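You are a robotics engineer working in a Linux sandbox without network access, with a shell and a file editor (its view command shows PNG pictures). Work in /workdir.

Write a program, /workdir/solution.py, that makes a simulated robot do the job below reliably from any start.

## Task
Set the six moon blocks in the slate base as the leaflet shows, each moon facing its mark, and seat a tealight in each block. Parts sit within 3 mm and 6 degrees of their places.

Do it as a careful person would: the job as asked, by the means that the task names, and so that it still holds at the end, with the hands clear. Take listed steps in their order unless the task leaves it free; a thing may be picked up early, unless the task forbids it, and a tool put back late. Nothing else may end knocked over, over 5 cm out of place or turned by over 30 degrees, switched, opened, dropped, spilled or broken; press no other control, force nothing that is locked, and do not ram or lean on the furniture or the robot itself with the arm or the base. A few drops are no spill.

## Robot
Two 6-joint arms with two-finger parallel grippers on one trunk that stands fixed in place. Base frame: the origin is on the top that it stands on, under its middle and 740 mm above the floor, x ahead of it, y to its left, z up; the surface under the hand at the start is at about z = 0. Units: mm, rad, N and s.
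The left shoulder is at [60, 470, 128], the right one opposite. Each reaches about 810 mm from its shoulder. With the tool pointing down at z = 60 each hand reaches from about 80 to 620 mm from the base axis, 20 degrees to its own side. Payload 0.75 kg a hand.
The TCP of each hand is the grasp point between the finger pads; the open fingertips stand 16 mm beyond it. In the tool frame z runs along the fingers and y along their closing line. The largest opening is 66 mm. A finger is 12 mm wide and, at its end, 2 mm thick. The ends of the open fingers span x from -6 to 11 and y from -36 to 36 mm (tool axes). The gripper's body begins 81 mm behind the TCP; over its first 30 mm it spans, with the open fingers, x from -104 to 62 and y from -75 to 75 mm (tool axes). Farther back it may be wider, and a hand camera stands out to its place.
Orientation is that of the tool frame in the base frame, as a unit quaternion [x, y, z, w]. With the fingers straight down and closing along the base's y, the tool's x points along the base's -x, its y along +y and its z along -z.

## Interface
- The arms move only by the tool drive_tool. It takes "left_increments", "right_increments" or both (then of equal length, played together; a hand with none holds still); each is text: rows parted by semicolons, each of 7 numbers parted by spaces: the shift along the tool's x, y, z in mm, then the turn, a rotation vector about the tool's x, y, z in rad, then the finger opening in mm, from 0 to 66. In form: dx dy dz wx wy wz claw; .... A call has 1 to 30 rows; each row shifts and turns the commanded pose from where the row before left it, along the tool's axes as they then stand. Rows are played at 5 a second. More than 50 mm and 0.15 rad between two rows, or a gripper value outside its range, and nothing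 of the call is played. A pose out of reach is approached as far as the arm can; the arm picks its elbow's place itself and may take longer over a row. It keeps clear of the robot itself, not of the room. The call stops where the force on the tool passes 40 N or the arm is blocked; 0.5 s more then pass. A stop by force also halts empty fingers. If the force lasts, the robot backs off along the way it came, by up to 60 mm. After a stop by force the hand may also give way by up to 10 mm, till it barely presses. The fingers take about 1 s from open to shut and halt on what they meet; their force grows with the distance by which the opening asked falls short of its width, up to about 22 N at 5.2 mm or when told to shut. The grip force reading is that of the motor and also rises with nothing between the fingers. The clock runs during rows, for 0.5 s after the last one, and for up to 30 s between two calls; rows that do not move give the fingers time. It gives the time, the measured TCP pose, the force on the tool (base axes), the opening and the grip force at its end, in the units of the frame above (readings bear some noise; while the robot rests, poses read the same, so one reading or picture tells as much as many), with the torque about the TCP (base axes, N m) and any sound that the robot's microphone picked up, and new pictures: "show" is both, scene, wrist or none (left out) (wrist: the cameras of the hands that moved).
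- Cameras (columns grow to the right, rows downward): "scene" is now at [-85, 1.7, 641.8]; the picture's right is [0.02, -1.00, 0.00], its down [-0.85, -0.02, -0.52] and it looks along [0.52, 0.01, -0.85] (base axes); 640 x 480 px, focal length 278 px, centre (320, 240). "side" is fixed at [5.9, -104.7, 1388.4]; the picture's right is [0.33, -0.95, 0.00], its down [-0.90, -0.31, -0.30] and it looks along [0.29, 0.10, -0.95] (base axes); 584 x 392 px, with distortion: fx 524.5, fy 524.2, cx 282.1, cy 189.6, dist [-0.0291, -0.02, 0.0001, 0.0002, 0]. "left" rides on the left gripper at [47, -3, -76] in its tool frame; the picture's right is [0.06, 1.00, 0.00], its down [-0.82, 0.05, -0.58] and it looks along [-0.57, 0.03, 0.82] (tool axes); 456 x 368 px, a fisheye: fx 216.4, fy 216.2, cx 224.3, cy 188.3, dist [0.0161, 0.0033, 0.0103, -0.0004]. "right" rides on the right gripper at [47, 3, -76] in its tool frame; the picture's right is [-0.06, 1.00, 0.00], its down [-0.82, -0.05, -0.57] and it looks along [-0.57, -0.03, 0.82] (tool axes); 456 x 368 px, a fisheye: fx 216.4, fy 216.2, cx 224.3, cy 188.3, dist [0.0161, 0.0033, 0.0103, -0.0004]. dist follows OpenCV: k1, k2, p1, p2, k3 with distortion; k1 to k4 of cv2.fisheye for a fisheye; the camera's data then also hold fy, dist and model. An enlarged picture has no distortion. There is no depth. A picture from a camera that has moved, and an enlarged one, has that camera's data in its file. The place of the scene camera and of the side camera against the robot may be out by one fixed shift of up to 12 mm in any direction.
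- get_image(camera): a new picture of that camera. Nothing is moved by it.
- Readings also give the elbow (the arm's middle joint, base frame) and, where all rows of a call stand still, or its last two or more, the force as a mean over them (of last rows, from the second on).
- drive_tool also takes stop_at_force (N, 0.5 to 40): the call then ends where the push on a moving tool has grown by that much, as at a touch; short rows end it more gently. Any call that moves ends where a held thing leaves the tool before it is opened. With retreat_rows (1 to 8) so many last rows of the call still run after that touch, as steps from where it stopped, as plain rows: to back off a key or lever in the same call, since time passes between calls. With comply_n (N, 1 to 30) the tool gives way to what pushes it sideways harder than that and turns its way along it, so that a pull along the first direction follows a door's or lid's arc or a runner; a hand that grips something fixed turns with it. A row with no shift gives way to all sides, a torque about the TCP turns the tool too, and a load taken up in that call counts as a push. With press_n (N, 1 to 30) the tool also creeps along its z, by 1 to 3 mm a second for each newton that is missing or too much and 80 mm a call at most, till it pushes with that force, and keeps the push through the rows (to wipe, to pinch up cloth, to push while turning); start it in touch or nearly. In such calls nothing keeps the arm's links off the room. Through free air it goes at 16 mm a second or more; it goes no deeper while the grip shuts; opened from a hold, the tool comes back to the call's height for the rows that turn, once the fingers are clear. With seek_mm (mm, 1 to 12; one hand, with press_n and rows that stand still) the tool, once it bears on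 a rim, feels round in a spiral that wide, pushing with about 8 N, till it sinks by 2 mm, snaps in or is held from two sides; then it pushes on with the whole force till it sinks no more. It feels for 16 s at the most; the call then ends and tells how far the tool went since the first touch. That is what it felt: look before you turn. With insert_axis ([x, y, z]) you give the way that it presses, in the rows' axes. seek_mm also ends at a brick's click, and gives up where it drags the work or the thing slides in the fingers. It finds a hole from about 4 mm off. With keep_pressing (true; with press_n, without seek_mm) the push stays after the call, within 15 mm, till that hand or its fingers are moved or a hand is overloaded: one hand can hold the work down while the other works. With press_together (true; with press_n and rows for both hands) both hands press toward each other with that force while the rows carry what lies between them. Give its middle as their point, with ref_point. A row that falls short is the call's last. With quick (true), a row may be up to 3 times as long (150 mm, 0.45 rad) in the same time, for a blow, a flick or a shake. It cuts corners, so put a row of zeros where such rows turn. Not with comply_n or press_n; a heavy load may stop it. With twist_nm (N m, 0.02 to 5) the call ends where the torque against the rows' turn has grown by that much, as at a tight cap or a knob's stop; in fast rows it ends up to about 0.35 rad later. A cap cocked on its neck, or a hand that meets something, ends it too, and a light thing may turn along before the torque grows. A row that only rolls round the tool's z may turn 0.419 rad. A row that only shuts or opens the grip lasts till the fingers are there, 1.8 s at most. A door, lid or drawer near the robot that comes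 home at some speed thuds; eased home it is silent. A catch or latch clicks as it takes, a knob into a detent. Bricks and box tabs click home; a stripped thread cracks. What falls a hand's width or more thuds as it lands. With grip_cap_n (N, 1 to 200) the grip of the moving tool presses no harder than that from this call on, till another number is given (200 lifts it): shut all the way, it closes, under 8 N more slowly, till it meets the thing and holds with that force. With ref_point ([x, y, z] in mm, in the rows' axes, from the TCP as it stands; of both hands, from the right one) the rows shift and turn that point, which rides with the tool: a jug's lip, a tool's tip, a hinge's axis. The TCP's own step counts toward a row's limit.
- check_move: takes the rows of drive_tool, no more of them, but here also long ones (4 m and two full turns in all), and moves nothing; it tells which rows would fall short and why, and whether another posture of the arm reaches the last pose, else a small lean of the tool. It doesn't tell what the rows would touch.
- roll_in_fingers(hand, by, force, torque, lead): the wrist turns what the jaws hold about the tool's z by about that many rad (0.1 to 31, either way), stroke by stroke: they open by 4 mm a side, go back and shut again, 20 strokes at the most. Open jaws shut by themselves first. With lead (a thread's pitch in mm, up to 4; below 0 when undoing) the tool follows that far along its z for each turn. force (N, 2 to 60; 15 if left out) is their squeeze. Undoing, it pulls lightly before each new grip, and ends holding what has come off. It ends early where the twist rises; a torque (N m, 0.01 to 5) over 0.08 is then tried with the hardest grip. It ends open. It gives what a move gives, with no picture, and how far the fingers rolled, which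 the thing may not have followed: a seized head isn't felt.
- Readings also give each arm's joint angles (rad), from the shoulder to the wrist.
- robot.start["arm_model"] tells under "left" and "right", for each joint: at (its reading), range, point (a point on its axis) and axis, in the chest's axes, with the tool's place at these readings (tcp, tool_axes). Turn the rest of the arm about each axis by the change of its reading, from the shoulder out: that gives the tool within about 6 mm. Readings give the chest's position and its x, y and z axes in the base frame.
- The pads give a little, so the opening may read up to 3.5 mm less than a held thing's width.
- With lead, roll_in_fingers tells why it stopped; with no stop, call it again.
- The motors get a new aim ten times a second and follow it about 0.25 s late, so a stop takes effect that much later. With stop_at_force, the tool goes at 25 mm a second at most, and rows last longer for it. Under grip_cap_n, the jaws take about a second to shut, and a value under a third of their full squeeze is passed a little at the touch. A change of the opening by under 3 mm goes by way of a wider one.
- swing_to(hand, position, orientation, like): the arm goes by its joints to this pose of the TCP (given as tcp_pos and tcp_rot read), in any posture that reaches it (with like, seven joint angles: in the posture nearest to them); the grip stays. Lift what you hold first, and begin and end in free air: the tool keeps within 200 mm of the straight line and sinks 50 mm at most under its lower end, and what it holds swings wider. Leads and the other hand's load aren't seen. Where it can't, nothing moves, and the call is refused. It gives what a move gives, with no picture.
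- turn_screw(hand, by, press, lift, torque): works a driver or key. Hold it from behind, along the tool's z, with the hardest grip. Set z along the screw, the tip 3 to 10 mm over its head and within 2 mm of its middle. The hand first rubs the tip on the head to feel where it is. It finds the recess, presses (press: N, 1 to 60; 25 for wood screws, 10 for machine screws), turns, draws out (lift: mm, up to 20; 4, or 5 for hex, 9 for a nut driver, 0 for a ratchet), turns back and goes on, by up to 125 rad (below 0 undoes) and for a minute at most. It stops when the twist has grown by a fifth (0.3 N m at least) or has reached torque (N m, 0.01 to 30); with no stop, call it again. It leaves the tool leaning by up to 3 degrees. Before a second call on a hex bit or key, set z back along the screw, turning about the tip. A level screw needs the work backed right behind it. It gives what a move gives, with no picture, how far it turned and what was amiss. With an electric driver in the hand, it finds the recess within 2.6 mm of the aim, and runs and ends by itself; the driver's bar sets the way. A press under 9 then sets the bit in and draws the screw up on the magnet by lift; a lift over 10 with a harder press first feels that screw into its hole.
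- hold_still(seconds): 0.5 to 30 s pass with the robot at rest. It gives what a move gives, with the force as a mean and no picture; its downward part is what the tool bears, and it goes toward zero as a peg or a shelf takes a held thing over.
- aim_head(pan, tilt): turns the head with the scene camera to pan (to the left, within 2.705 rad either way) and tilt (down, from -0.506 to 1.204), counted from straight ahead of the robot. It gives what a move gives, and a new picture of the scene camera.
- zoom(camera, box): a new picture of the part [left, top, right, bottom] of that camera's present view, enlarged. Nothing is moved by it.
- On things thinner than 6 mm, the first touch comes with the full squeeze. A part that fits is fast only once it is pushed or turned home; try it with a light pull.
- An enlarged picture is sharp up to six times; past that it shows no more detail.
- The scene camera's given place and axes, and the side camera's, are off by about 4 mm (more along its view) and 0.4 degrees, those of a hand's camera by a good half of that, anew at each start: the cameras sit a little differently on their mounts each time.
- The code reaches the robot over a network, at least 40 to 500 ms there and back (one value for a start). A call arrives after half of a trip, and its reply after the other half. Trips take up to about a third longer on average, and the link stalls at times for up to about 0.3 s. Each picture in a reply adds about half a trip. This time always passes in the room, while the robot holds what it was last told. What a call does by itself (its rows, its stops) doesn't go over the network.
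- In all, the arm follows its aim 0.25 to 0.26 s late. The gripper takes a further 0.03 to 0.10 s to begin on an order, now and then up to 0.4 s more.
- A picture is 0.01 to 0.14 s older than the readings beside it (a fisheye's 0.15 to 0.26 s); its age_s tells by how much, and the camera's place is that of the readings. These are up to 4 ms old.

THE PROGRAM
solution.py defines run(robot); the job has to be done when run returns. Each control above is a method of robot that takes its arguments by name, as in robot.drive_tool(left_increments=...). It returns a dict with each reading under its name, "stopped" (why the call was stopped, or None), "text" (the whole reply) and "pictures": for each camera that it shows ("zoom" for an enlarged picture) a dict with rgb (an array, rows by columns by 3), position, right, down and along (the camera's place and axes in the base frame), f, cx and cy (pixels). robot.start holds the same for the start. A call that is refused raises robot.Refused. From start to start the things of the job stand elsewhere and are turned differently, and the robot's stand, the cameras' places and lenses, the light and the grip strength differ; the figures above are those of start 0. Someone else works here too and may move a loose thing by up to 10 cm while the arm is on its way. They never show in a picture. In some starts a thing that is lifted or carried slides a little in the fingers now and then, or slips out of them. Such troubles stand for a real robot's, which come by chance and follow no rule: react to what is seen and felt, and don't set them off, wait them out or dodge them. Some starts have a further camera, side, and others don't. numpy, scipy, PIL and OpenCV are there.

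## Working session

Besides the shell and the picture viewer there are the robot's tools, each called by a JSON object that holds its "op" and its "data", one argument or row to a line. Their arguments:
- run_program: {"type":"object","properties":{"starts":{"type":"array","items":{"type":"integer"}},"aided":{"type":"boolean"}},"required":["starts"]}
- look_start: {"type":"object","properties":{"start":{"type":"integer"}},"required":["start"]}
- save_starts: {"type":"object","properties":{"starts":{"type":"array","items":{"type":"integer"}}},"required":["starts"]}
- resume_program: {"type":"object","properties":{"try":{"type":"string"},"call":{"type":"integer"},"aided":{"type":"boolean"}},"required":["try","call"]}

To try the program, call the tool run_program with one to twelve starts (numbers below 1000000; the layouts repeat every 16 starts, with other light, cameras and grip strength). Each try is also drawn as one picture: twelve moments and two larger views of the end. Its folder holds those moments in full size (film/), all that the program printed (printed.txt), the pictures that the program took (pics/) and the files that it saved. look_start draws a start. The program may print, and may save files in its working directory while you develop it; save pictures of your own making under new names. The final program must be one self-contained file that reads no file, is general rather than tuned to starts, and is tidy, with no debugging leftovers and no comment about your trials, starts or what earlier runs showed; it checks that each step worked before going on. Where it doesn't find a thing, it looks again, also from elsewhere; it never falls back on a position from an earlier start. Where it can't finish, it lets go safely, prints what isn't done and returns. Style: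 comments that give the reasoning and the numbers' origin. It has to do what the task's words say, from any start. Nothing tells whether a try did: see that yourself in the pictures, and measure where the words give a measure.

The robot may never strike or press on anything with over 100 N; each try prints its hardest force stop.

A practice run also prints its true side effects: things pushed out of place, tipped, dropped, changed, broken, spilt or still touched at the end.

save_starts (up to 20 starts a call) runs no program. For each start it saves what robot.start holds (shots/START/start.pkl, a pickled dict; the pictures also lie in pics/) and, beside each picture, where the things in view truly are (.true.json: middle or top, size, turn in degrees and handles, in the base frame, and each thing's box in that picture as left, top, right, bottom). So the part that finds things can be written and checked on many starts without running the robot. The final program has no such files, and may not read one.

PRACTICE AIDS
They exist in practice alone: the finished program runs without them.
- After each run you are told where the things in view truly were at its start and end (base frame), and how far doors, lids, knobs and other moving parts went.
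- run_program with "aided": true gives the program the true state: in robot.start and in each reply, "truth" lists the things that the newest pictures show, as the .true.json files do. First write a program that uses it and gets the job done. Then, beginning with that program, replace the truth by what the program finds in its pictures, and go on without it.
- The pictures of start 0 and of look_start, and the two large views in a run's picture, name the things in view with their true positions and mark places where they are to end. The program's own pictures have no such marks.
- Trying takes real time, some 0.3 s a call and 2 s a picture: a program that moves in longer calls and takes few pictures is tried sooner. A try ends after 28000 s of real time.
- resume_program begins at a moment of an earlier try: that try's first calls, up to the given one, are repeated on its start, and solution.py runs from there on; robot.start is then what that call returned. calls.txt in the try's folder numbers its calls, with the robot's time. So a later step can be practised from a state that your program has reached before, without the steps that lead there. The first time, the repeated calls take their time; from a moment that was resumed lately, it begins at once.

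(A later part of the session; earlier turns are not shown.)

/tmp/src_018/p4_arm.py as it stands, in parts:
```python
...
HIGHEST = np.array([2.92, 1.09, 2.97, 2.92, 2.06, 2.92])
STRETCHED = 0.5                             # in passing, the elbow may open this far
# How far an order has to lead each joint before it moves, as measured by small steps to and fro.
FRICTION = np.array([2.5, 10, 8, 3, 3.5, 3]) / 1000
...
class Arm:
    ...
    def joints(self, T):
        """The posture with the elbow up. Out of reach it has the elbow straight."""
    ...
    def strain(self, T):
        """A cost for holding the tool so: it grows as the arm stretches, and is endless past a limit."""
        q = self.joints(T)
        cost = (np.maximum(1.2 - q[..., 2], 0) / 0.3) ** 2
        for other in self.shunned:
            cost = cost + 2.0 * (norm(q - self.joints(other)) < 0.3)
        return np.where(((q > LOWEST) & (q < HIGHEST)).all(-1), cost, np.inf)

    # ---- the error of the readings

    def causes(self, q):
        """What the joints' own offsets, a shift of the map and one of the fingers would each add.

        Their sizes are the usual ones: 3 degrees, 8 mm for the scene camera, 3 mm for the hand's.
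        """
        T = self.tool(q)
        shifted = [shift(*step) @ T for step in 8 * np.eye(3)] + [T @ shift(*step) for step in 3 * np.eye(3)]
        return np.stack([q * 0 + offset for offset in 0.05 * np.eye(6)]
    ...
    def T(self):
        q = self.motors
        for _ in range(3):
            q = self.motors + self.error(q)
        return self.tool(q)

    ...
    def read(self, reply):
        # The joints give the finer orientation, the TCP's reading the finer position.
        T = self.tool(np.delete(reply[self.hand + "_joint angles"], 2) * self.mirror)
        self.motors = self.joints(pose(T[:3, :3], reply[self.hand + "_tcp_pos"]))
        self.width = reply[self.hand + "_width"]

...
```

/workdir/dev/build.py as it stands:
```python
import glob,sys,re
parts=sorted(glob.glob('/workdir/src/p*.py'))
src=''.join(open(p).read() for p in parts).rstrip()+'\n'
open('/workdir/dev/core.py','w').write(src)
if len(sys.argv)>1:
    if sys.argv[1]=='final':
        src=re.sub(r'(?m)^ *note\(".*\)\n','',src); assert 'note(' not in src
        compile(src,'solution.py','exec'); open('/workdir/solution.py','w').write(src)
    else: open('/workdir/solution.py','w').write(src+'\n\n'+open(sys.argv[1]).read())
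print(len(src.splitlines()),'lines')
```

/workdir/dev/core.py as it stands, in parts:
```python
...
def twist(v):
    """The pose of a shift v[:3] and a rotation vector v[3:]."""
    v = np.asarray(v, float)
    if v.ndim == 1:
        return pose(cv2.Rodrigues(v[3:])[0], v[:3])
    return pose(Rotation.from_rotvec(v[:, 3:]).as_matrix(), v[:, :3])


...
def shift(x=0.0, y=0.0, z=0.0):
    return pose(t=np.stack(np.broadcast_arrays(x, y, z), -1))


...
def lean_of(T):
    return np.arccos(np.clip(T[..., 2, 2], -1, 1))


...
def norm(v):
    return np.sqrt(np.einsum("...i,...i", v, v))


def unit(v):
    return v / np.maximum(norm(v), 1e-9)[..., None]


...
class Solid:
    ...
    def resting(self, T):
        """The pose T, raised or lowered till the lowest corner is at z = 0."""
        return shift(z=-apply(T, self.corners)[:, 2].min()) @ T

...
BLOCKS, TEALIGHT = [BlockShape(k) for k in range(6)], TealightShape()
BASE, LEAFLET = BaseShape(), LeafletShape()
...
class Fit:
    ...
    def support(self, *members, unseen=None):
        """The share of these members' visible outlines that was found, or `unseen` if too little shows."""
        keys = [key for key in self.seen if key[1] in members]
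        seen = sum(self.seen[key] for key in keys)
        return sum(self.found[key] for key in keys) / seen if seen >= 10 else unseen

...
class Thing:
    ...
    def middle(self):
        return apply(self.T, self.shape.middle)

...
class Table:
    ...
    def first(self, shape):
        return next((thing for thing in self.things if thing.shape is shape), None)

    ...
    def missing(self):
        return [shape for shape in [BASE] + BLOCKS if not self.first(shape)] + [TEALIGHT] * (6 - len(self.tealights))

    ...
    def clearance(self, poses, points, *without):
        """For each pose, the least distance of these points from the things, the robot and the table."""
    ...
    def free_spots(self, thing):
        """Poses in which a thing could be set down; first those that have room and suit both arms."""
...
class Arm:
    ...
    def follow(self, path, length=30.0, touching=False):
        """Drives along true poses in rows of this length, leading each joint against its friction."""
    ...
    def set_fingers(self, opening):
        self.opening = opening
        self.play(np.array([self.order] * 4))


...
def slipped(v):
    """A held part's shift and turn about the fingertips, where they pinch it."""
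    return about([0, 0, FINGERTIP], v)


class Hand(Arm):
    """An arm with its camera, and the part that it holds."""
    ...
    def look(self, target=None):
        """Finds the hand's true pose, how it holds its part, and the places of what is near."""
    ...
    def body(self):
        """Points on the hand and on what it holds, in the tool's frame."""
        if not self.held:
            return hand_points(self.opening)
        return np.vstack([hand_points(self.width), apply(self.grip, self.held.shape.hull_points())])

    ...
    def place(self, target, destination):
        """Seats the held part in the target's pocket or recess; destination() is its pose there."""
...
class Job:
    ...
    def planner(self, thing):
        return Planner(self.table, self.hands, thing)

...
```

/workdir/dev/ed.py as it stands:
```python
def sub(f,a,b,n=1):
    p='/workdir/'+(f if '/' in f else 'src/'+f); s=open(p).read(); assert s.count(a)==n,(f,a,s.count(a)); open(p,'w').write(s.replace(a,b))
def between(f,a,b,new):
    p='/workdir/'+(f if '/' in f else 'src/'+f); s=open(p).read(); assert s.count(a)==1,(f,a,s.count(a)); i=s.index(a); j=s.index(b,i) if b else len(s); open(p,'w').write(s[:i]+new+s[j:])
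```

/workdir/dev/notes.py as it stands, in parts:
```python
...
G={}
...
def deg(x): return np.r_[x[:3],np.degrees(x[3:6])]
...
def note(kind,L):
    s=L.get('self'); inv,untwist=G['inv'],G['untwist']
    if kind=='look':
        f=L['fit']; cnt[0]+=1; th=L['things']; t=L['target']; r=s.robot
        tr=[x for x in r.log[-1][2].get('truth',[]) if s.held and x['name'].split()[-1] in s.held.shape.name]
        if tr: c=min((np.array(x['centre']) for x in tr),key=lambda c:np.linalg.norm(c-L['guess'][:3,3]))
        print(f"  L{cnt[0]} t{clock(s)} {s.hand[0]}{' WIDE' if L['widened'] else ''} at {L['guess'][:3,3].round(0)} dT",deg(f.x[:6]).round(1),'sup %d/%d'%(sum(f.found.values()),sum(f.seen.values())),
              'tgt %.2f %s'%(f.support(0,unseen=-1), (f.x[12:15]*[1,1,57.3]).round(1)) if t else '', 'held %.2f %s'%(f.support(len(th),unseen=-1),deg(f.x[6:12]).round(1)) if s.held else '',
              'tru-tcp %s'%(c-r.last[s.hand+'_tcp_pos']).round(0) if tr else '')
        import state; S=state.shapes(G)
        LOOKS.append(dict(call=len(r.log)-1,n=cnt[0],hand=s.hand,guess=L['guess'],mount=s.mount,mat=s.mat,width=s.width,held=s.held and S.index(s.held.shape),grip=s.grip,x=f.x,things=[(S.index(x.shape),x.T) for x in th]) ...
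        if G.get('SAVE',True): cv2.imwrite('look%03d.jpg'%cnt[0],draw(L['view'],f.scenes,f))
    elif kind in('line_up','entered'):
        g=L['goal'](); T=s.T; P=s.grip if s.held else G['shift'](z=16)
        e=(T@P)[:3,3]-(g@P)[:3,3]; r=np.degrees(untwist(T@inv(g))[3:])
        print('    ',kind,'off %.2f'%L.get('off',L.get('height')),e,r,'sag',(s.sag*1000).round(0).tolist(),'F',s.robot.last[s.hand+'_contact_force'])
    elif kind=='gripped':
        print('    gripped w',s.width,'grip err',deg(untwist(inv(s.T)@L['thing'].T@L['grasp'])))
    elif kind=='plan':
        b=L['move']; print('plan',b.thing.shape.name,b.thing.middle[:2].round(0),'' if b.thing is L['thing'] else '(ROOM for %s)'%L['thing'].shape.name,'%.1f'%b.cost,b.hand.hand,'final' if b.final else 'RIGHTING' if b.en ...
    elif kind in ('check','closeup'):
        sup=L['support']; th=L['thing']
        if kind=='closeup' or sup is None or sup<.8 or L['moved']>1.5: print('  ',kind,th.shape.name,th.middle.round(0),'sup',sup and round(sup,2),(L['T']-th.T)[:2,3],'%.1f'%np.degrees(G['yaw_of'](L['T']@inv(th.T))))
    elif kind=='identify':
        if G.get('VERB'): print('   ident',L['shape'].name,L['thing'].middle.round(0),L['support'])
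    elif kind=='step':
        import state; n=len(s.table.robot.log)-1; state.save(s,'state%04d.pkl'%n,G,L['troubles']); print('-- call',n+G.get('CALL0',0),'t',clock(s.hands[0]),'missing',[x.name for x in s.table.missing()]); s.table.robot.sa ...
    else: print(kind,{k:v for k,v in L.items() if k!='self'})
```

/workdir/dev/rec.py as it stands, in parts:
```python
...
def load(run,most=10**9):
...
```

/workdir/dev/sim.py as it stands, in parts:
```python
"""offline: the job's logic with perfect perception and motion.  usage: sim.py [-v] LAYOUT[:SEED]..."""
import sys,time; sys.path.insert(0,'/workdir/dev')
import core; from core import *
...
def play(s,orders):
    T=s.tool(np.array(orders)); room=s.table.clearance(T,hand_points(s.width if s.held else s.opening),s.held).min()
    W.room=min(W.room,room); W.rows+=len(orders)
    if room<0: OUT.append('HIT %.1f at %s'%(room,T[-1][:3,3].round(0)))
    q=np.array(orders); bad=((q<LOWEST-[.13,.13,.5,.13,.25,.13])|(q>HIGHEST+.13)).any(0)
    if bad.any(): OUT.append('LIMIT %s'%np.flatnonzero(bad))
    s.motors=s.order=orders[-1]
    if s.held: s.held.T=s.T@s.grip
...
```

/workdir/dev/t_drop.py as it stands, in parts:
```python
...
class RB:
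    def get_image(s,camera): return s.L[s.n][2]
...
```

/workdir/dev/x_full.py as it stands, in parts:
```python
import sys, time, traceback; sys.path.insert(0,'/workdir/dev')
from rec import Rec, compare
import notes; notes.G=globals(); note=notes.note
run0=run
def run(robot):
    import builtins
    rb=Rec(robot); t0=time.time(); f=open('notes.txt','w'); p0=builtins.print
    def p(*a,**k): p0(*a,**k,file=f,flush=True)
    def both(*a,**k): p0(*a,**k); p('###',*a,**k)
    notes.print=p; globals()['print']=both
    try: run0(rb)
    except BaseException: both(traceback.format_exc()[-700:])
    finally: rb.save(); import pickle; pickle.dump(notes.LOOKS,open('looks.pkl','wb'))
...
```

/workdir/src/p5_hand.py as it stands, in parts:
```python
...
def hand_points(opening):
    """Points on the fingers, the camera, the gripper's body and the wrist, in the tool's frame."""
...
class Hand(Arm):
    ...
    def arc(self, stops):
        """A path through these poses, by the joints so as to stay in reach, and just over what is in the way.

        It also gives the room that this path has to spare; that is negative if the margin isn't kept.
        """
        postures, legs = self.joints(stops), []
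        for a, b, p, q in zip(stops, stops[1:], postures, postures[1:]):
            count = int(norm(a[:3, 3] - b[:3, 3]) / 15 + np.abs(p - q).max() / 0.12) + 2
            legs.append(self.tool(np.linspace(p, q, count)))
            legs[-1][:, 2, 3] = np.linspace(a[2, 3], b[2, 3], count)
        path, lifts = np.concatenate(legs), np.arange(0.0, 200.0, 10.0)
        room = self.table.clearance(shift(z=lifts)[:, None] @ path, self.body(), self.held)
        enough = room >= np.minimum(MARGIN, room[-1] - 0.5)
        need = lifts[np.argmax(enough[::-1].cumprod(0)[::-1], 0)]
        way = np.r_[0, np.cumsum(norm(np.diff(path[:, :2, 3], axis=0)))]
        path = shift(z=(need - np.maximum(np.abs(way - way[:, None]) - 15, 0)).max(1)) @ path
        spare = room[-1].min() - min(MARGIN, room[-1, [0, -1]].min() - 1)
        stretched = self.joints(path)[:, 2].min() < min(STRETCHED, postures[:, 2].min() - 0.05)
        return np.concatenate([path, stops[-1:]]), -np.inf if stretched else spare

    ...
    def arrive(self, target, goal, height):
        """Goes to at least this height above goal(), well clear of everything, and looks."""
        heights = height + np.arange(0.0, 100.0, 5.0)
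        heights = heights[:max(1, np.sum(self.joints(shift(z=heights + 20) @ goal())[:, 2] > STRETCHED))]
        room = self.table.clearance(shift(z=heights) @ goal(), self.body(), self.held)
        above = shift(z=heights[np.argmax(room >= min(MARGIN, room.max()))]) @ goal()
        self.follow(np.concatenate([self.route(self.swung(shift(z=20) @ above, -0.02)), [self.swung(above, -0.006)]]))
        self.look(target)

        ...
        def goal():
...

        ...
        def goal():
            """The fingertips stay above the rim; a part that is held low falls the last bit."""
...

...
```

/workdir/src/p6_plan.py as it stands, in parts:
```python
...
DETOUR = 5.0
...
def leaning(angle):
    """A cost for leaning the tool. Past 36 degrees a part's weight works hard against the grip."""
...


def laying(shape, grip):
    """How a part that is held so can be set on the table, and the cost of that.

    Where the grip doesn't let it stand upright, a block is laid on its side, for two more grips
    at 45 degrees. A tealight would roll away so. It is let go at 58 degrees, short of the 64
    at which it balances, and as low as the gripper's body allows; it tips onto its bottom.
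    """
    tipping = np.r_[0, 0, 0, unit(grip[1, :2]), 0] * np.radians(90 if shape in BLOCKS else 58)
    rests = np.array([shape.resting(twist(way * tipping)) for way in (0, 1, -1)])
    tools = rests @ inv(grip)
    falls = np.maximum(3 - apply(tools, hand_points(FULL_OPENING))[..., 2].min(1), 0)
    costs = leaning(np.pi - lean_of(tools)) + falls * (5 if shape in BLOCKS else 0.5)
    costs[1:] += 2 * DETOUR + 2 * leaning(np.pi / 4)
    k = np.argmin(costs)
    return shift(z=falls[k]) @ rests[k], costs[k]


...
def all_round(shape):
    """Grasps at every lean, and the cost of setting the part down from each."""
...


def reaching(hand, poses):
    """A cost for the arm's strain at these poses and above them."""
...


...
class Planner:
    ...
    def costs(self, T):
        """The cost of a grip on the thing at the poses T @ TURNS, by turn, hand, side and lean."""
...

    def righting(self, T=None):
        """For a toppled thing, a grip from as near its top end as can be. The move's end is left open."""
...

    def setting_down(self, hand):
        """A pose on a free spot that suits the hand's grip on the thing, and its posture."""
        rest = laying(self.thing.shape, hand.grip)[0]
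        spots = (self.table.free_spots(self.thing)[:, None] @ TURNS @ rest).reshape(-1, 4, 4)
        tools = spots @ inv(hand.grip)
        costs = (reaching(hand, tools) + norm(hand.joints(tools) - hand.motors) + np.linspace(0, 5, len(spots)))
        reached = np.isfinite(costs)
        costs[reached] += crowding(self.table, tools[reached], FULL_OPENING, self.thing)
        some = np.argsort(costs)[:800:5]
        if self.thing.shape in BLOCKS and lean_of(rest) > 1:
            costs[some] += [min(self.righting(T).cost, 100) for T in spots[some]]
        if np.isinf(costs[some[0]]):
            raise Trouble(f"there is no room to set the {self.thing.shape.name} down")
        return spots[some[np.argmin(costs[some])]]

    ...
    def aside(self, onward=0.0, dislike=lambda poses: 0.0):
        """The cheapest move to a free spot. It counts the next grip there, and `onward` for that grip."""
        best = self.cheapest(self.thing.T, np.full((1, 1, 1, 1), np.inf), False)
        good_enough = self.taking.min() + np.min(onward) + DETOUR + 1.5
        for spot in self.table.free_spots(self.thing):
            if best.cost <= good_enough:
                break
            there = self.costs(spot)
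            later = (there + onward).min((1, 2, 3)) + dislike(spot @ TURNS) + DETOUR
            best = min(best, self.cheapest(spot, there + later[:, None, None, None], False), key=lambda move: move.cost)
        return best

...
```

```bash
cd /workdir; python3 - <<'E'
import sys; sys.path.insert(0,'/workdir/dev')
from ed import *
sub('p6_plan.py','''    at which it balances, and as low as the gripper's body allows; it tips onto its bottom.
    """
    tipping = np.r_[0, 0, 0, unit(grip[1, :2]), 0] * np.radians(90 if shape in BLOCKS else 58)
    rests = np.array([shape.resting(twist(way * tipping)) for way in (0, 1, -1)])
''','''    at which it balances, and as low as the gripper's body allows; it tips onto its bottom.
    The last resort is to leave a part upside down, in a handier place.
    """
    axis, side = np.r_[0, 0, 0, unit(grip[1, :2]), 0], 90 if shape in BLOCKS else 58
    rests = np.array([shape.resting(twist(angle * axis)) for angle in np.radians([0, side, -side, 180])])
''')
sub('p6_plan.py','''    costs[1:] += 2 * DETOUR + 2 * leaning(np.pi / 4)
''','''    costs += np.array([0, 1, 1, 4]) * (2 * DETOUR + 2 * leaning(np.pi / 4))
''')
sub('p6_plan.py','''        if self.thing.shape in BLOCKS and lean_of(rest) > 1:
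            costs[some] += [min(self.righting(T).cost, 100) for T in spots[some]]''','''        if lean_of(rest) > np.radians(64):
            costs[some] += [min(self.righting(T).cost, 200) for T in spots[some]]''')
sub('dev/sim.py',"OUT.append('LIMIT %s'%np.flatnonzero(bad))","OUT.append('LIMIT %s %s %s'%(np.flatnonzero(bad),q[:,bad].min().round(2),q[:,bad].max().round(2)))")
E
python3 dev/build.py; export OMP_NUM_THREADS=1; (python3 dev/sim.py -v 11:202 12:202 13:202 > /tmp/a.txt & python3 -m cProfile -s cumtime dev/sim.py -v 7:101 > /tmp/b.txt; wait; grep -B2 -A1 "^[0-9]\|LIMIT\|tealight.*RIGHT" /tmp/a.txt | cut -c1-170; head -40 /tmp/b.txt | cut -c1-150)
```

```text
1864 lines
11:202 FAIL moves 11 room-making 0 righting 3 peeks 0 room 6.7 rows 458 9s ['Giving up: eight tries in a row have failed.', 'no hand can move the tealight as needed']
plan-- nearly full moon block lean 180 at [ 425. -295.   35.]
--
plan nearly full moon block [ 216. -211.]  12.3 right RIGHTING tilt 46
plan-- left at lean 0, lowest 0
plan tealight [ 55. -77.]  inf left RIGHTING tilt 178
no hand can move the tealight as needed
plan tealight [ 55. -77.]  inf left RIGHTING tilt 178
no hand can move the tealight as needed
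plan tealight [ 55. -77.]  inf left RIGHTING tilt 178
no hand can move the tealight as needed
plan tealight [ 55. -77.]  inf left RIGHTING tilt 178
no hand can move the tealight as needed
plan tealight [ 55. -77.]  inf left RIGHTING tilt 178
no hand can move the tealight as needed
plan tealight [ 55. -77.]  inf left RIGHTING tilt 178
no hand can move the tealight as needed
plan tealight [ 55. -77.]  inf left RIGHTING tilt 178
no hand can move the tealight as needed
plan tealight [ 55. -77.]  inf left RIGHTING tilt 178
no hand can move the tealight as needed
Giving up: eight tries in a row have failed.
the thin crescent block is not set; the wide crescent block is not set; the half moon block is not set; the gibbous moon block is not set; the nearly full moon block is n
12:202 OK moves 19 room-making 0 righting 5 peeks 6 room 0.5 rows 2382 21s ['LIMIT [4] 0.94 2.27']
plan-- nearly full moon block lean 180 at [ 461. -208.   35.]
--
plan nearly full moon block [ 276. -231.]  12.3 right RIGHTING tilt 46
plan-- left at lean 0, lowest 0
plan tealight [189. 267.]  65.9 left RIGHTING tilt 134
LIMIT [4] 0.94 2.27
plan-- left at lean 58, lowest 23
--
plan tealight [ 216. -191.]  0.0 right final tilt 0
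All six blocks are set, each with its tealight.
13:202 OK moves 17 room-making 0 righting 4 peeks 3 room 0.5 rows 1971 18s ['LIMIT [4] 1.73 2.22']
plan-- half moon block lean 90 at [ 448. -275.   26.]
--
plan-- tealight lean 180 at [ 534. -253.    9.]
plan half moon block [ 448. -275.]  16.9 right RIGHTING tilt 58
LIMIT [4] 1.73 2.22
plan-- left at lean 0, lowest 0
--
plan thin crescent block [  93. -140.]  12.3 right RIGHTING tilt 46
plan-- left at lean 0, lowest 0
plan tealight [ 534. -253.]  65.3 right RIGHTING tilt 134
plan-- left at lean 58, lowest 22
7:101 OK moves 15 room-making 0 righting 0 peeks 9 room 0.5 rows 1829 200s []
plan thin crescent block [  79. -323.]  5.6 right via [150. -40.] tilt 16
plan thin crescent block [150. -40.]  0.2 left final tilt 0
plan wide crescent block [446. 325.]  0.1 left final tilt 8
plan half moon block [ 516. -476.]  3.3 right final tilt 36
plan gibbous moon block [206. 344.]  2.6 left final tilt 36
plan nearly full moon block [ 696. -315.]  17.4 right via [ 150. -260.] tilt 44
plan nearly full moon block [ 150. -260.]  0.8 right final tilt 16
plan full moon block [303. 286.]  5.2 left via [130.   0.] tilt 0
plan full moon block [130.   0.]  0.2 right final tilt 8
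plan tealight [420. 264.]  0.0 left final tilt 0
plan tealight [313.  85.]  0.2 left final tilt 8
plan tealight [143. 249.]  0.9 left final tilt 23
plan tealight [229.  36.]  1.4 right final tilt 23
plan tealight [ 489. -295.]  0.7 right final tilt 16
plan tealight [ 253. -253.]  0.2 right final tilt 8
All six blocks are set, each with its tealight.
         56744924 function calls (56728445 primitive calls) in 201.214 seconds

   Ordered by: cumulative time

   ncalls  tottime  percall  cumtime  percall filename:lineno(function)
    512/1    0.008    0.000  201.228  201.228 {built-in method builtins.exec}
        1    0.001    0.001  201.228  201.228 sim.py:1(<module>)
        1    0.000    0.000  200.063  200.063 core.py:1855(run)
        1    0.000    0.000  200.005  200.005 core.py:1833(work)
       27    0.001    0.000  199.802    7.400 core.py:1791(step)
       15    0.001    0.000  194.277   12.952 core.py:1751(move)
     7552    0.261    0.000  187.637    0.025 core.py:1529(costs)
     7552    1.259    0.000  187.309    0.025 core.py:1515(gripping)
        9    0.000    0.000  185.203   20.578 core.py:1683(find_moon)
       14    0.330    0.024  183.817   13.130 core.py:1561(aside)
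       12    0.000    0.000  183.751   15.313 core.py:1700(<lambda>)
        1    0.000    0.000  169.937  169.937 core.py:1729(making_room)
       11    0.000    0.000  169.934   15.449 core.py:1735(without)
     7552    0.302    0.000  103.385    0.014 core.py:1500(crowding)
     7809    5.323    0.001   96.380    0.012 core.py:682(clearance)
    15104    0.679    0.000   79.372    0.005 core.py:1495(reaching)
    30228    4.627    0.000   78.182    0.003 core.py:1029(strain)
   223257   11.971    0.000   76.830    0.000 core.py:1018(joints)
```

```bash
cd /workdir; python3 - <<'E'
import sys; sys.path.insert(0,'/workdir/dev')
from ed import *
sub('p4_arm.py','''STRETCHED = 0.5                             # in passing, the elbow may open this far
''','''STRETCHED, FOLDED = 0.5, 2.14               # in passing, the elbow may open and the wrist fold this far
''')
sub('p4_arm.py','''    # ---- the error of the readings
''','''    def excess(self, T):
        """By how much the elbow or the wrist would go past what they may do in passing."""
        q = self.joints(T)
        return np.maximum(STRETCHED - q[..., 2], q[..., 4] - FOLDED)

    # ---- the error of the readings
''')
sub('p5_hand.py','''        stretched = self.joints(path)[:, 2].min() < min(STRETCHED, postures[:, 2].min() - 0.05)
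        return np.concatenate([path, stops[-1:]]), -np.inf if stretched else spare''','''        strained = self.excess(path).max() > max(0, self.excess(stops).max() + 0.05)
        return np.concatenate([path, stops[-1:]]), -np.inf if strained else spare''')
sub('p5_hand.py','''np.sum(self.joints(shift(z=heights + 20) @ goal())[:, 2] > STRETCHED))]''','''np.sum(self.excess(shift(z=heights + 20) @ goal()) < 0))]''')
sub('p6_plan.py','''        for spot in self.table.free_spots(self.thing):
            if best.cost <= good_enough:
                break
''','''        for tried, spot in enumerate(self.table.free_spots(self.thing)):
            if best.cost <= good_enough + (tried / 100) ** 2:
                break
''')
E
python3 dev/build.py; export OMP_NUM_THREADS=1; cat > /tmp/dbg.py <<'E'
import sys,re
sys.argv=['sim.py','11:202']
exec(open('/workdir/dev/sim.py').read())
t=[t for t in J.table.tealights if t.toppled][0]; print(t.T.round(1)); p=J.planner(t); o,l=all_round(TEALIGHT)
tools=t.T@o
print([np.isfinite(reaching(h,tools)).sum() for h in J.hands], np.sort(J.table.clearance(tools,hand_points(56),t).ravel())[-5:], [(x.shape.name,x.middle.round()) for x in J.table.things if norm(x.middle-t.middle)<150])
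E
(python3 /tmp/dbg.py > /tmp/a.txt &  python3 dev/sim.py 12:202 13:202 7:101 > /tmp/b.txt; wait; cat /tmp/a.txt /tmp/b.txt)
```

```text
1869 lines
11:202 FAIL moves 11 room-making 0 righting 3 peeks 0 room 6.7 rows 458 9s ['Giving up: eight tries in a row have failed.', 'no hand can move the tealight as needed']
[[  0.4   0.   -0.9  63.1]
 [ -0.9   0.   -0.4 -73.9]
 [  0.    1.    0.   19. ]
 [  0.    0.    0.    1. ]]
[np.int64(595), np.int64(1003)] [4.52 4.68 4.68 4.85 4.94] [('thin crescent block', array([110., -20.,  23.])), ('tealight', array([ 55., -77.,  19.])), ('tealight', array([ 142., -196.,    9.])), ('tealight', array([171., -70.,   9.]))]
12:202 OK moves 19 room-making 0 righting 5 peeks 6 room 0.5 rows 2410 24s []
13:202 OK moves 17 room-making 0 righting 4 peeks 3 room 0.5 rows 1974 16s []
7:101 OK moves 15 room-making 0 righting 0 peeks 10 room 0.5 rows 1858 75s []
```

```bash
cd /workdir; cat > dev/x_inj.py <<'E'
# dev only: lets parts fall at chosen carries
import sys; sys.path.insert(0,'/workdir/dev')
INJ=dict(n=0,todo=None)
_line_up=Hand.line_up
def line_up(s,target,goal,height):
    _line_up(s,target,goal,height)
    if not s.held: return
    if INJ['todo'] is None:
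        INJ['rng']=np.random.default_rng(int(abs(s.robot.start['left_tcp_pos'][0]*100))); r=INJ['rng']
        INJ['todo']={('b',int(k)):m for k,m in zip(r.permutation(6)[:3]+1,['pocket','lying','lying2'])}
        INJ['todo'].update({('t',int(k)):m for k,m in zip(r.permutation(6)[:2]+1,['off','off2'])}); INJ['b']=INJ['t']=0
    kind='b' if s.held.shape in BLOCKS else 't'; INJ[kind]+=1; mode=INJ['todo'].get((kind,INJ[kind])); r=INJ['rng']
    if not mode: return
    base=s.table.first(BASE); T=s.T; opts=[]
    for _ in range(300):
        a=r.uniform(0,6.28); d={'pocket':r.uniform(5,10),'lying':r.uniform(0,40),'lying2':r.uniform(70,130),'off':r.uniform(24,30),'off2':r.uniform(16,24)}[mode]
        U=shift(d*np.cos(a),d*np.sin(a),3)@T
        if 'lying' in mode:
            U=U@slipped([0,0,0,0,r.choice([-1,1])*r.uniform(.8,1.1),0])
            for _ in range(20):
                if s.table.clearance(U[None],np.vstack([s.body(),hand_points(66)]),s.held)[0]<8: U=shift(z=5)@U
        if np.isfinite(reaching(s,U)) and s.table.clearance(U[None],np.vstack([s.body(),hand_points(66)]),s.held)[0]>4: opts.append(U)
        if len(opts)>5: break
    if not opts: return print('inj skipped',mode)
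    U=min(opts,key=lambda U:U[2,3])
    if 'lying' in mode: s.follow([shift(z=70)@T,shift(z=50)@U,U])
    else: s.follow([U],10)
    s.set_fingers(66.); s.follow([shift(z=50)@s.T],15); s.set_fingers(0.)
    tr=s.robot.get_image(camera='scene').get('truth',[])
    print('inj',mode,s.held.shape.name,[(t['name'][:9],t['centre'],t['tilt']) for t in tr if t.get('tilt')])
    s.look(target)
Hand.line_up=line_up
exec(open('/workdir/dev/x_full.py').read())
E
python3 dev/build.py dev/x_inj.py; python3 - <<'E'
import sys; sys.path.insert(0,'/workdir/dev')
from ed import *
sub('dev/notes.py',"""'held %.2f %s'%(f.support(len(th),unseen=-1),deg(f.x[6:12]).round(1)) if s.held else '',""","""'%s %.2f %s'%('held' if s.held else 'askew',f.support(len(th),unseen=-1),deg(f.x[6:12]).round(1)) if L['part'] else '',""")
sub('dev/notes.py',"""'missing',[x.name for x in s.table.missing()])""","""'missing',[x.name for x in s.table.missing()],*['ASKEW %s %s %.0f'%(x.shape.name,x.middle.round(0),np.degrees(G['lean_of'](x.T))) for x in s.table.things if x.askew])""")
E
cat dev/state.py; grep -n "import notes" dev/x_full.py
```

```text
1869 lines
"""dev only: saves and restores the job's state"""
import pickle, numpy as np
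def shapes(G): return [G['LEAFLET'],G['BASE'],G['TEALIGHT']]+G['BLOCKS']
def save(job,f,G,troubled):
    tb=job.table; S=shapes(G)
    d=dict(things=[(S.index(t.shape),t.T,t.moon) for t in tb.things],correction=tb.correction,mat=tb.mat,troubled=troubled,
      hands=[{k:(tb.things.index(v) if k=='held' and v else v) for k,v in h.__dict__.items() if k not in('robot','table')} for h in job.hands])
    pickle.dump(d,open(f,'wb'))
def load(robot,f,G,start):
    d=pickle.load(open(f,'rb')); S=shapes(G); now=robot.start; robot.start=start
    job=G['Job'](robot); robot.start=now; tb=job.table
    for k,T,m in d['things']:
        t=G['Thing'](S[k],T); t.moon=m; tb.things.append(t)
    tb.correction,tb.mat=d['correction'],d['mat']
    for h,x in zip(job.hands,d['hands']):
        h.__dict__.update(x); h.held=None if h.held is None else tb.things[h.held]
    return job,d['troubled']
3:import notes; notes.G=globals(); note=notes.note
```

{"op": "run_program", "data": {
  "starts": [32,35],
  "aided": true
}}

```text
start 32: the program ran to its end; ended at 1908 s after 750 calls; force stops 0; side effects: none; picture: runs/020_start32/film.png
truly, at the start (base frame, mm): slate base middle [427.0, 55.0, 8.0], turned -91.0 degrees; thin crescent moon block middle [139.0, -78.0, 23.0], turned -108.0 degrees; wide crescent moon block middle [485.0, 343.0, 26.0], turned 5.0 degrees; half moon block middle [375.0, -384.0, 29.0], turned 30.0 degrees; gibbous moon block middle [315.0, 438.0, 32.0], turned 54.0 degrees; nearly full moon block middle [528.0, 71.0, 35.0], turned -15.0 degrees; full moon block middle [511.0, 423.0, 38.0], turned -64.0 degrees; unlit tealight middle [412.0, 302.0, 9.0], turned 89.0 degrees; unlit tealight middle [294.0, 184.0, 9.0], turned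 -78.0 degrees; unlit tealight middle [524.0, 203.0, 9.0], turned -52.0 degrees; unlit tealight middle [434.0, -190.0, 9.0], turned 124.0 degrees; unlit tealight middle [379.0, -277.0, 9.0], turned -166.0 degrees; unlit tealight middle [309.0, 32.0, 9.0], turned -36.0 degrees; leaflet middle [680.0, 121.0, 133.0], turned -90.0 degrees
truly, at the end (base frame, mm): slate base middle [427.0, 54.0, 8.0], turned -91.0 degrees; thin crescent moon block middle [437.0, 214.0, 31.0], turned -91.0 degrees; wide crescent moon block middle [436.0, 151.0, 34.0], turned -91.0 degrees; half moon block middle [434.0, 87.0, 37.0], turned -91.0 degrees; gibbous moon block middle [434.0, 23.0, 40.0], turned -91.0 degrees; nearly full moon block middle [432.0, -41.0, 43.0], turned -90.0 degrees; full moon block middle [431.0, -106.0, 46.0], turned -91.0 degrees; unlit tealight middle [437.0, 150.0, 60.0], turned 175.0 degrees; unlit tealight middle [434.0, 22.0, 72.0], turned -89.0 degrees; unlit tealight middle [435.0, 87.0, 66.0], turned -133.0 degrees; unlit tealight middle [432.0, -41.0, 78.0], turned 109.0 degrees; unlit tealight middle [431.0, -105.0, 84.0], turned -86.0 degrees; unlit tealight middle [438.0, 214.0, 54.0], turned -130.0 degrees; new pane middle [260.0, -700.0, 12.0], turned -70.0 degrees; cracked pane middle [495.0, -670.0, 12.0], turned -90.0 degrees; top dome middle [265.0, 800.0, 23.0], turned -90.0 degrees
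inj lying wide crescent block []
the left hand doesn't find the wide crescent block as it should be
inj pocket wide crescent block []
the left hand doesn't find the wide crescent block as it should be
inj lying2 wide crescent block [('wide cres', [511.0, 238.0, 35.0], 29)]
the left hand doesn't find the wide crescent block as it should be
inj off2 tealight []
the left hand doesn't find the tealight as it should be
inj off tealight [('unlit tea', [399.0, 142.0, 35.0], 90)]
the left hand doesn't find the tealight as it should be
the left hand doesn't find the tealight as it should be
the left hand doesn't find the tealight as it should be
the right hand doesn't find the tealight as it should be
the right hand doesn't find the tealight as it should be
the right hand doesn't find the tealight as it should be
the left hand doesn't find the tealight as it should be
the left hand doesn't find the tealight as it should be
All six blocks are set, each with its tealight.
real 2291 cpu 594

start 35: the program ran to its end; ended at 1230 s after 526 calls; force stops 0; side effects: none; picture: runs/020_start35/film.png
truly, at the start (base frame, mm): slate base middle [378.0, 70.0, 8.0], turned -90.0 degrees; thin crescent moon block middle [116.0, -36.0, 23.0], turned -4.0 degrees; wide crescent moon block middle [544.0, 331.0, 26.0], turned -89.0 degrees; half moon block middle [336.0, -181.0, 29.0], turned 31.0 degrees; gibbous moon block middle [498.0, 411.0, 32.0], turned 46.0 degrees; nearly full moon block middle [476.0, -71.0, 35.0], turned -47.0 degrees; full moon block middle [197.0, 402.0, 38.0], turned 120.0 degrees; unlit tealight middle [113.0, 208.0, 9.0], turned 82.0 degrees; unlit tealight middle [485.0, 189.0, 9.0], turned 0.0 degrees; unlit tealight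 middle [480.0, 87.0, 9.0], turned -5.0 degrees; unlit tealight middle [284.0, 360.0, 9.0], turned -106.0 degrees; unlit tealight middle [208.0, 178.0, 9.0], turned 49.0 degrees; unlit tealight middle [222.0, 60.0, 9.0], turned 171.0 degrees; cracked pane middle [445.0, -670.0, 12.0], turned -90.0 degrees; new pane middle [210.0, -700.0, 12.0], turned -70.0 degrees; leaflet middle [629.0, 70.0, 133.0], turned -90.0 degrees
truly, at the end (base frame, mm): slate base middle [378.0, 70.0, 8.0], turned -90.0 degrees; thin crescent moon block middle [385.0, 231.0, 31.0], turned -90.0 degrees; wide crescent moon block middle [385.0, 166.0, 34.0], turned -91.0 degrees; half moon block middle [385.0, 103.0, 37.0], turned -90.0 degrees; gibbous moon block middle [385.0, 39.0, 40.0], turned -90.0 degrees; nearly full moon block middle [385.0, -25.0, 43.0], turned -90.0 degrees; full moon block middle [385.0, -89.0, 46.0], turned -90.0 degrees; unlit tealight middle [385.0, 231.0, 54.0], turned 64.0 degrees; unlit tealight middle [386.0, -89.0, 84.0], turned -53.0 degrees; unlit tealight middle [385.0, 39.0, 72.0], turned -55.0 degrees; unlit tealight middle [385.0, 103.0, 66.0], turned -25.0 degrees; unlit tealight middle [386.0, 166.0, 60.0], turned 76.0 degrees; unlit tealight middle [386.0, -25.0, 78.0], turned 156.0 degrees; new pane middle [210.0, -700.0, 12.0], turned -70.0 degrees; cracked pane middle [445.0, -670.0, 12.0], turned -90.0 degrees; tent spire middle [295.0, 800.0, 34.0], turned -90.0 degrees
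inj pocket thin crescent block []
the left hand doesn't find the thin crescent block as it should be
inj lying2 half moon block [('half moon', [304.0, 177.0, 26.0], 90)]
the left hand doesn't find the half moon block as it should be
the half moon block has its top at the other end
the left hand doesn't find the half moon block as it should be
inj lying half moon block [('half moon', [378.0, 108.0, 42.0], 90)]
the left hand doesn't find the half moon block as it should be
inj off2 tealight []
the left hand doesn't find the tealight as it should be
inj off tealight [('unlit tea', [306.0, -35.0, 9.0], 180)]
the left hand doesn't find the tealight as it should be
All six blocks are set, each with its tealight.
real 1403 cpu 221
```

```bash
cd /workdir; python3 - <<'E'
import sys; sys.path.insert(0,'dev')
from rec import *
for r in('020_start32','020_start35'):
    f=open('runs/%s/log.pkl'%r,'rb'); last=None
    try:
        while 1:
            e=pickle.load(f)
            if e[0]=='get_image': last=e[2]['truth']
    except EOFError: pass
    print(r,[t.get('tilt') for t in last])
E
awk '/inj lying2/,/plan gibbous/' runs/020_start35/notes.txt | grep -v "^ *line_up\|^ *entered" | cut -c1-210 | head -42; echo; awk '/inj off tea/,0' runs/020_start32/notes.txt | grep -v "^ *line_up\|^ *entered\|^  L" | cut -c1-190 | head -70
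```

```text
020_start32 [0, 0, 0, 0, 0, 0, 0, 180, 0, 0, 0, 0, 0, 0, 0, 0]
020_start35 [0, 0, 0, 0, 0, 0, 0, 0, 0, 0, 0, 0, 0, 0, 0, 0]
### inj lying2 half moon block [('half moon', [304.0, 177.0, 26.0], 90)]
  L34 t303.2 l at [300. 187. 124.] dT [ 1.2 -1.  -0.3  0.   0.1 -0.1] sup 228/310 tgt 0.36 [-0.   0.1  0. ] held 0.11 [-9.2  0.2 -2.6  0.2 -8.5  0.7] tru-tcp [  9.  -8. -95.]
  L35 t303.2 l WIDE at [300. 187. 124.] dT [ 1.2 -1.  -0.3  0.   0.1 -0.1] sup 230/310 tgt 0.36 [-0.   0.1 -0. ] held 0.15 [-8.5 -0.4 -7.  -0.5 -8.9 -0.2] tru-tcp [  9.  -8. -95.]
### the left hand doesn't find the half moon block as it should be
-- call 135 t 303.2 missing []
plan half moon block [305. 182.]  25.0 left RIGHTING tilt 98
  L36 t326.6 l at [303. 183.  96.] dT [-0.  -0.8 -0.1  0.1  0.1 -0. ] sup 304/305 tgt 0.99 [ 0.2 -0.  -0. ] askew 1.00 [ 0.6  0.7  0.2 -0.2 -0.9  0.1] 
  L37 t330.3 l at [304. 190.  76.] dT [-0.1  0.1  0.   0.1  0.1  0. ] sup 242/243 tgt 0.98 [-0.   0.1 -0. ] askew 1.00 [-0.2 -0.  -0.1 -0.   0.5  0. ] 
  L38 t334.4 l at [304. 190.  77.] dT [ 0.1 -0.1 -0.1  0.1 -0.1  0.1] sup 246/247 tgt 0.98 [-0.  0.  0.] askew 1.00 [-0.2  0.1  0.2  0.   0.2 -0.1] 
    gripped w 51.5 grip err [-0.76 -0.46  0.75  0.03  0.02  0.13]
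  L39 t349.5 l at [135. -20.  67.] dT [ 0.2 -0.   0.3 -0.2  0.2 -0.2] sup 124/125  held 1.00 [ 0.3  0.1 -0.  -0.3  0.2 -0.1] tru-tcp [ -2.  -8. -18.]
-- call 159 t 365.0 missing [] ASKEW half moon block [135. -26.  27.] 90
plan half moon block [135. -26.]  12.4 left RIGHTING tilt 46
  L40 t377.9 l at [138. -14.  89.] dT [-0.  0. -0.  0.  0. -0.] sup 88/118 tgt -1.00 [0. 0. 0.] askew 0.75 [-1.5  2.1  0.8 -0.3  0.  -0.1] 
### the half moon block has its top at the other end
-- call 161 t 377.9 missing [] ASKEW half moon block [136. -28.  27.] 90
   check half moon block [136. -28.  27.] sup 1.0 [-1.91  3.05] 0.5
   closeup half moon block [136. -28.  27.] sup 0.99 [-1.    2.48] -0.3
plan half moon block [135. -26.]  12.4 right RIGHTING tilt 50
  L41 t396.4 r at [140. -45.  85.] dT [ 1.9  0.   1.7 -0.4 -0.1  0. ] sup 202/202 tgt 1.00 [-0.2  0.  -0. ] askew 1.00 [-2.  -0.4 -1.6  0.6 -0.   0.2] 
  L42 t399.7 r at [130. -38.  73.] dT [-0.  -0.2 -0.6 -0.1 -0.1  0.2] sup 158/158 tgt 1.00 [-0.1 -0.1 -0. ] askew 1.00 [-0.  -0.3  0.2 -0.2  0.5 -0.2] 
  L43 t403.5 r at [127. -40.  73.] dT [ 0.1 -0.4 -0.2 -0.1 -0.1 -0.1] sup 190/191 tgt 1.00 [-0. -0. -0.] askew 0.99 [-0.2  0.4  0.3  0.4 -0.   0.2] 
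    gripped w 51.1 grip err [-0.85  0.85 -0.23  0.55  0.04  0.11]
  L44 t415.6 r at [164. -20.  73.] dT [-0.1  0.4  0.3  0.1 -0.   0.1] sup 85/85  held 1.00 [ 0.1 -0.1 -0.8 -0.2  0.3  0. ] tru-tcp [-10.   1. -23.]
   check gibbous moon block [497. 418.  32.] sup 1.0 [ 0.44 -0.64] -1.2
-- call 184 t 431.6 missing []
  L45 t438.7 r at [ 178. -112.   79.] dT [ 1.7  0.4  0.9 -0.1  0.1 -0. ] sup 235/237 tgt 1.00 [-0.4  0.2 -0. ]  
peek {'moon': array([-1.,  0., -1., -1.])}
-- call 187 t 438.7 missing []
plan half moon block [151. -19.]  0.3 left final tilt 8
  L46 t454.7 l at [147. -22.  99.] dT [-0.  -0.9  0.6  0.3  0.2 -0.1] sup 32/150 tgt 0.01 [-0.  0. -0.]  
  L47 t454.7 l WIDE at [147. -22.  99.] dT [-13.1  -4.1   3.8   1.5   0.6   6.5] sup 33/150 tgt 0.01 [ 0.1 -0.1  0. ]  
  L48 t454.7 l at [147. -22.  99.] dT [-0.1 -1.1  1.1  0.3  0.2 -0.1] sup 31/32   
### the left hand doesn't find the half moon block as it should be
-- call 192 t 454.7 missing []
  L49 t473.2 l at [154.  16.  87.] dT [ 1.5 -1.1 -0.9  0.5  0.8 -0.1] sup 174/175 tgt 1.00 [-0.  -0.3 -0. ]  
peek {'moon': array([-1.,  0.,  0.,  1.])}
-- call 199 t 473.2 missing []
plan half moon block [184. -79.]  1.4 left final tilt 16
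  L50 t478.6 l at [178. -77.  99.] dT [ 2.6 -1.6  0.   0.   0.4 -0.1] sup 241/254 tgt 1.00 [-0.  -0.1 -0.1]  
  L51 t482.0 l at [179. -79.  83.] dT [ 0.1  0.  -0.1 -0.1  0.   0. ] sup 231/244 tgt 0.99 [ 0.  -0.  -0.1]  
  L52 t485.8 l at [179. -76.  78.] dT [-0.2 -0.  -0.1  0.   0.   0.1] sup 238/251 tgt 0.99 [ 0.1 -0.  -0. ]  

### inj off tealight [('unlit tea', [399.0, 142.0, 35.0], 90)]
### the left hand doesn't find the tealight as it should be
-- call 336 t 714.0 missing []
   check tealight [ 372. -273.    9.] sup None [-0.33 -0.09] -0.0
   check tealight [ 427. -186.    9.] sup None [-0.48 -0.07] 0.0
   check tealight [517. 207.   9.] sup None [ 1.51 -3.47] -0.0
-- call 346 t 737.8 missing ['tealight']
-- call 349 t 751.2 missing ['tealight']
-- call 352 t 758.0 missing ['tealight']
-- call 355 t 771.9 missing ['tealight']
-- call 358 t 777.5 missing ['tealight']
-- call 360 t 782.4 missing ['tealight']
-- call 363 t 793.1 missing ['tealight']
-- call 366 t 801.7 missing ['tealight']
-- call 369 t 812.0 missing ['tealight']
-- call 372 t 823.2 missing ['tealight']
-- call 375 t 834.3 missing [] ASKEW tealight [383. 145.  34.] 52
plan tealight [383. 145.]  21.1 left RIGHTING tilt 58
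### the left hand doesn't find the tealight as it should be
-- call 386 t 869.8 missing ['tealight']
   check tealight [ 372. -273.    9.] sup None [-0.23  0.06] -0.0
   check tealight [ 427. -186.    9.] sup None [-0.44 -0.07] 0.0
   check tealight [517. 207.   9.] sup None [ 1.5  -3.56] -0.0
-- call 394 t 891.3 missing ['tealight']
-- call 397 t 910.0 missing ['tealight']
-- call 400 t 922.1 missing ['tealight']
-- call 403 t 933.6 missing ['tealight']
-- call 406 t 939.1 missing ['tealight']
-- call 409 t 946.8 missing ['tealight']
-- call 411 t 950.6 missing ['tealight']
-- call 414 t 959.5 missing ['tealight']
-- call 417 t 972.5 missing ['tealight']
-- call 420 t 982.3 missing ['tealight']
-- call 423 t 991.7 missing ['tealight']
-- call 425 t 1001.8 missing ['tealight']
-- call 428 t 1009.3 missing ['tealight']
-- call 431 t 1016.0 missing ['tealight']
-- call 434 t 1021.6 missing ['tealight']
peek {'moon': array([ 0., -1., -1., -1.])}
-- call 438 t 1031.0 missing ['tealight']
plan wide crescent block [428. 154.]  5.8 left via [210.   0.] tilt 16
    gripped w 52.2 grip err [-6.43  3.87 14.1  -2.62 -3.04  0.32]
   check slate base [420.  59.   8.] sup 0.79 [ 0.15 -0.06] -0.1
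   check tealight [ 372. -273.    9.] sup None [-0.29 -0.02] -0.0
   check tealight [ 427. -186.    9.] sup None [-0.3   0.08] 0.0
   check tealight [517. 207.   9.] sup None [ 1.39 -3.52] -0.0
   check wide crescent block [211.  -2.  26.] sup 1.0 [2.8  3.02] -0.1
   closeup wide crescent block [211.  -2.  26.] sup 1.0 [2.62 3.08] 1.2
-- call 462 t 1123.3 missing [] ASKEW tealight [409. 148.  16.] 34
plan half moon block [428.  91.] (ROOM for tealight) 5.6 left via [130.  80.] tilt 0
    gripped w 51.0 grip err [-0.43  0.27  0.28  0.03 -0.34  0.48]
   check half moon block [130.  79.  29.] sup 1.0 [ 2.94 -1.25] 0.1
   closeup half moon block [130.  79.  29.] sup 1.0 [ 2.83 -1.38] -0.1
   check tealight [ 372. -273.    9.] sup None [-0.32  0.  ] -0.0
   check tealight [ 427. -186.    9.] sup None [-0.31  0.1 ] 0.0
   check tealight [517. 207.   9.] sup None [ 1.46 -3.55] -0.0
   check tealight [409. 148.  16.] sup 0.54 [2.77 2.48] -5.2
   closeup tealight [409. 148.  16.] sup 0.68 [0.42 0.25] -0.1
-- call 481 t 1195.6 missing [] ASKEW tealight [409. 148.  16.] 35
plan tealight [409. 148.]  13.1 left via [290.  60.] tilt 30
### the left hand doesn't find the tealight as it should be
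-- call 484 t 1233.1 missing ['tealight']
   check tealight [ 372. -273.    9.] sup None [-0.3   0.01] -0.0
   check tealight [ 427. -186.    9.] sup None [-0.34  0.09] 0.0
   check tealight [517. 207.   9.] sup None [ 1.44 -3.53] -0.0
plan tealight [409. 148.]  12.0 left via [290.  60.] tilt 36
    gripped w 36.9 grip err [ -1.71  -4.99   0.45 -12.58   4.54  10.4 ]
   check tealight [ 372. -273.    9.] sup None [-0.33  0.  ] -0.0
   check tealight [ 427. -186.    9.] sup None [-0.28  0.12] 0.0
   check tealight [517. 207.   9.] sup None [ 1.44 -3.52] -0.0
```

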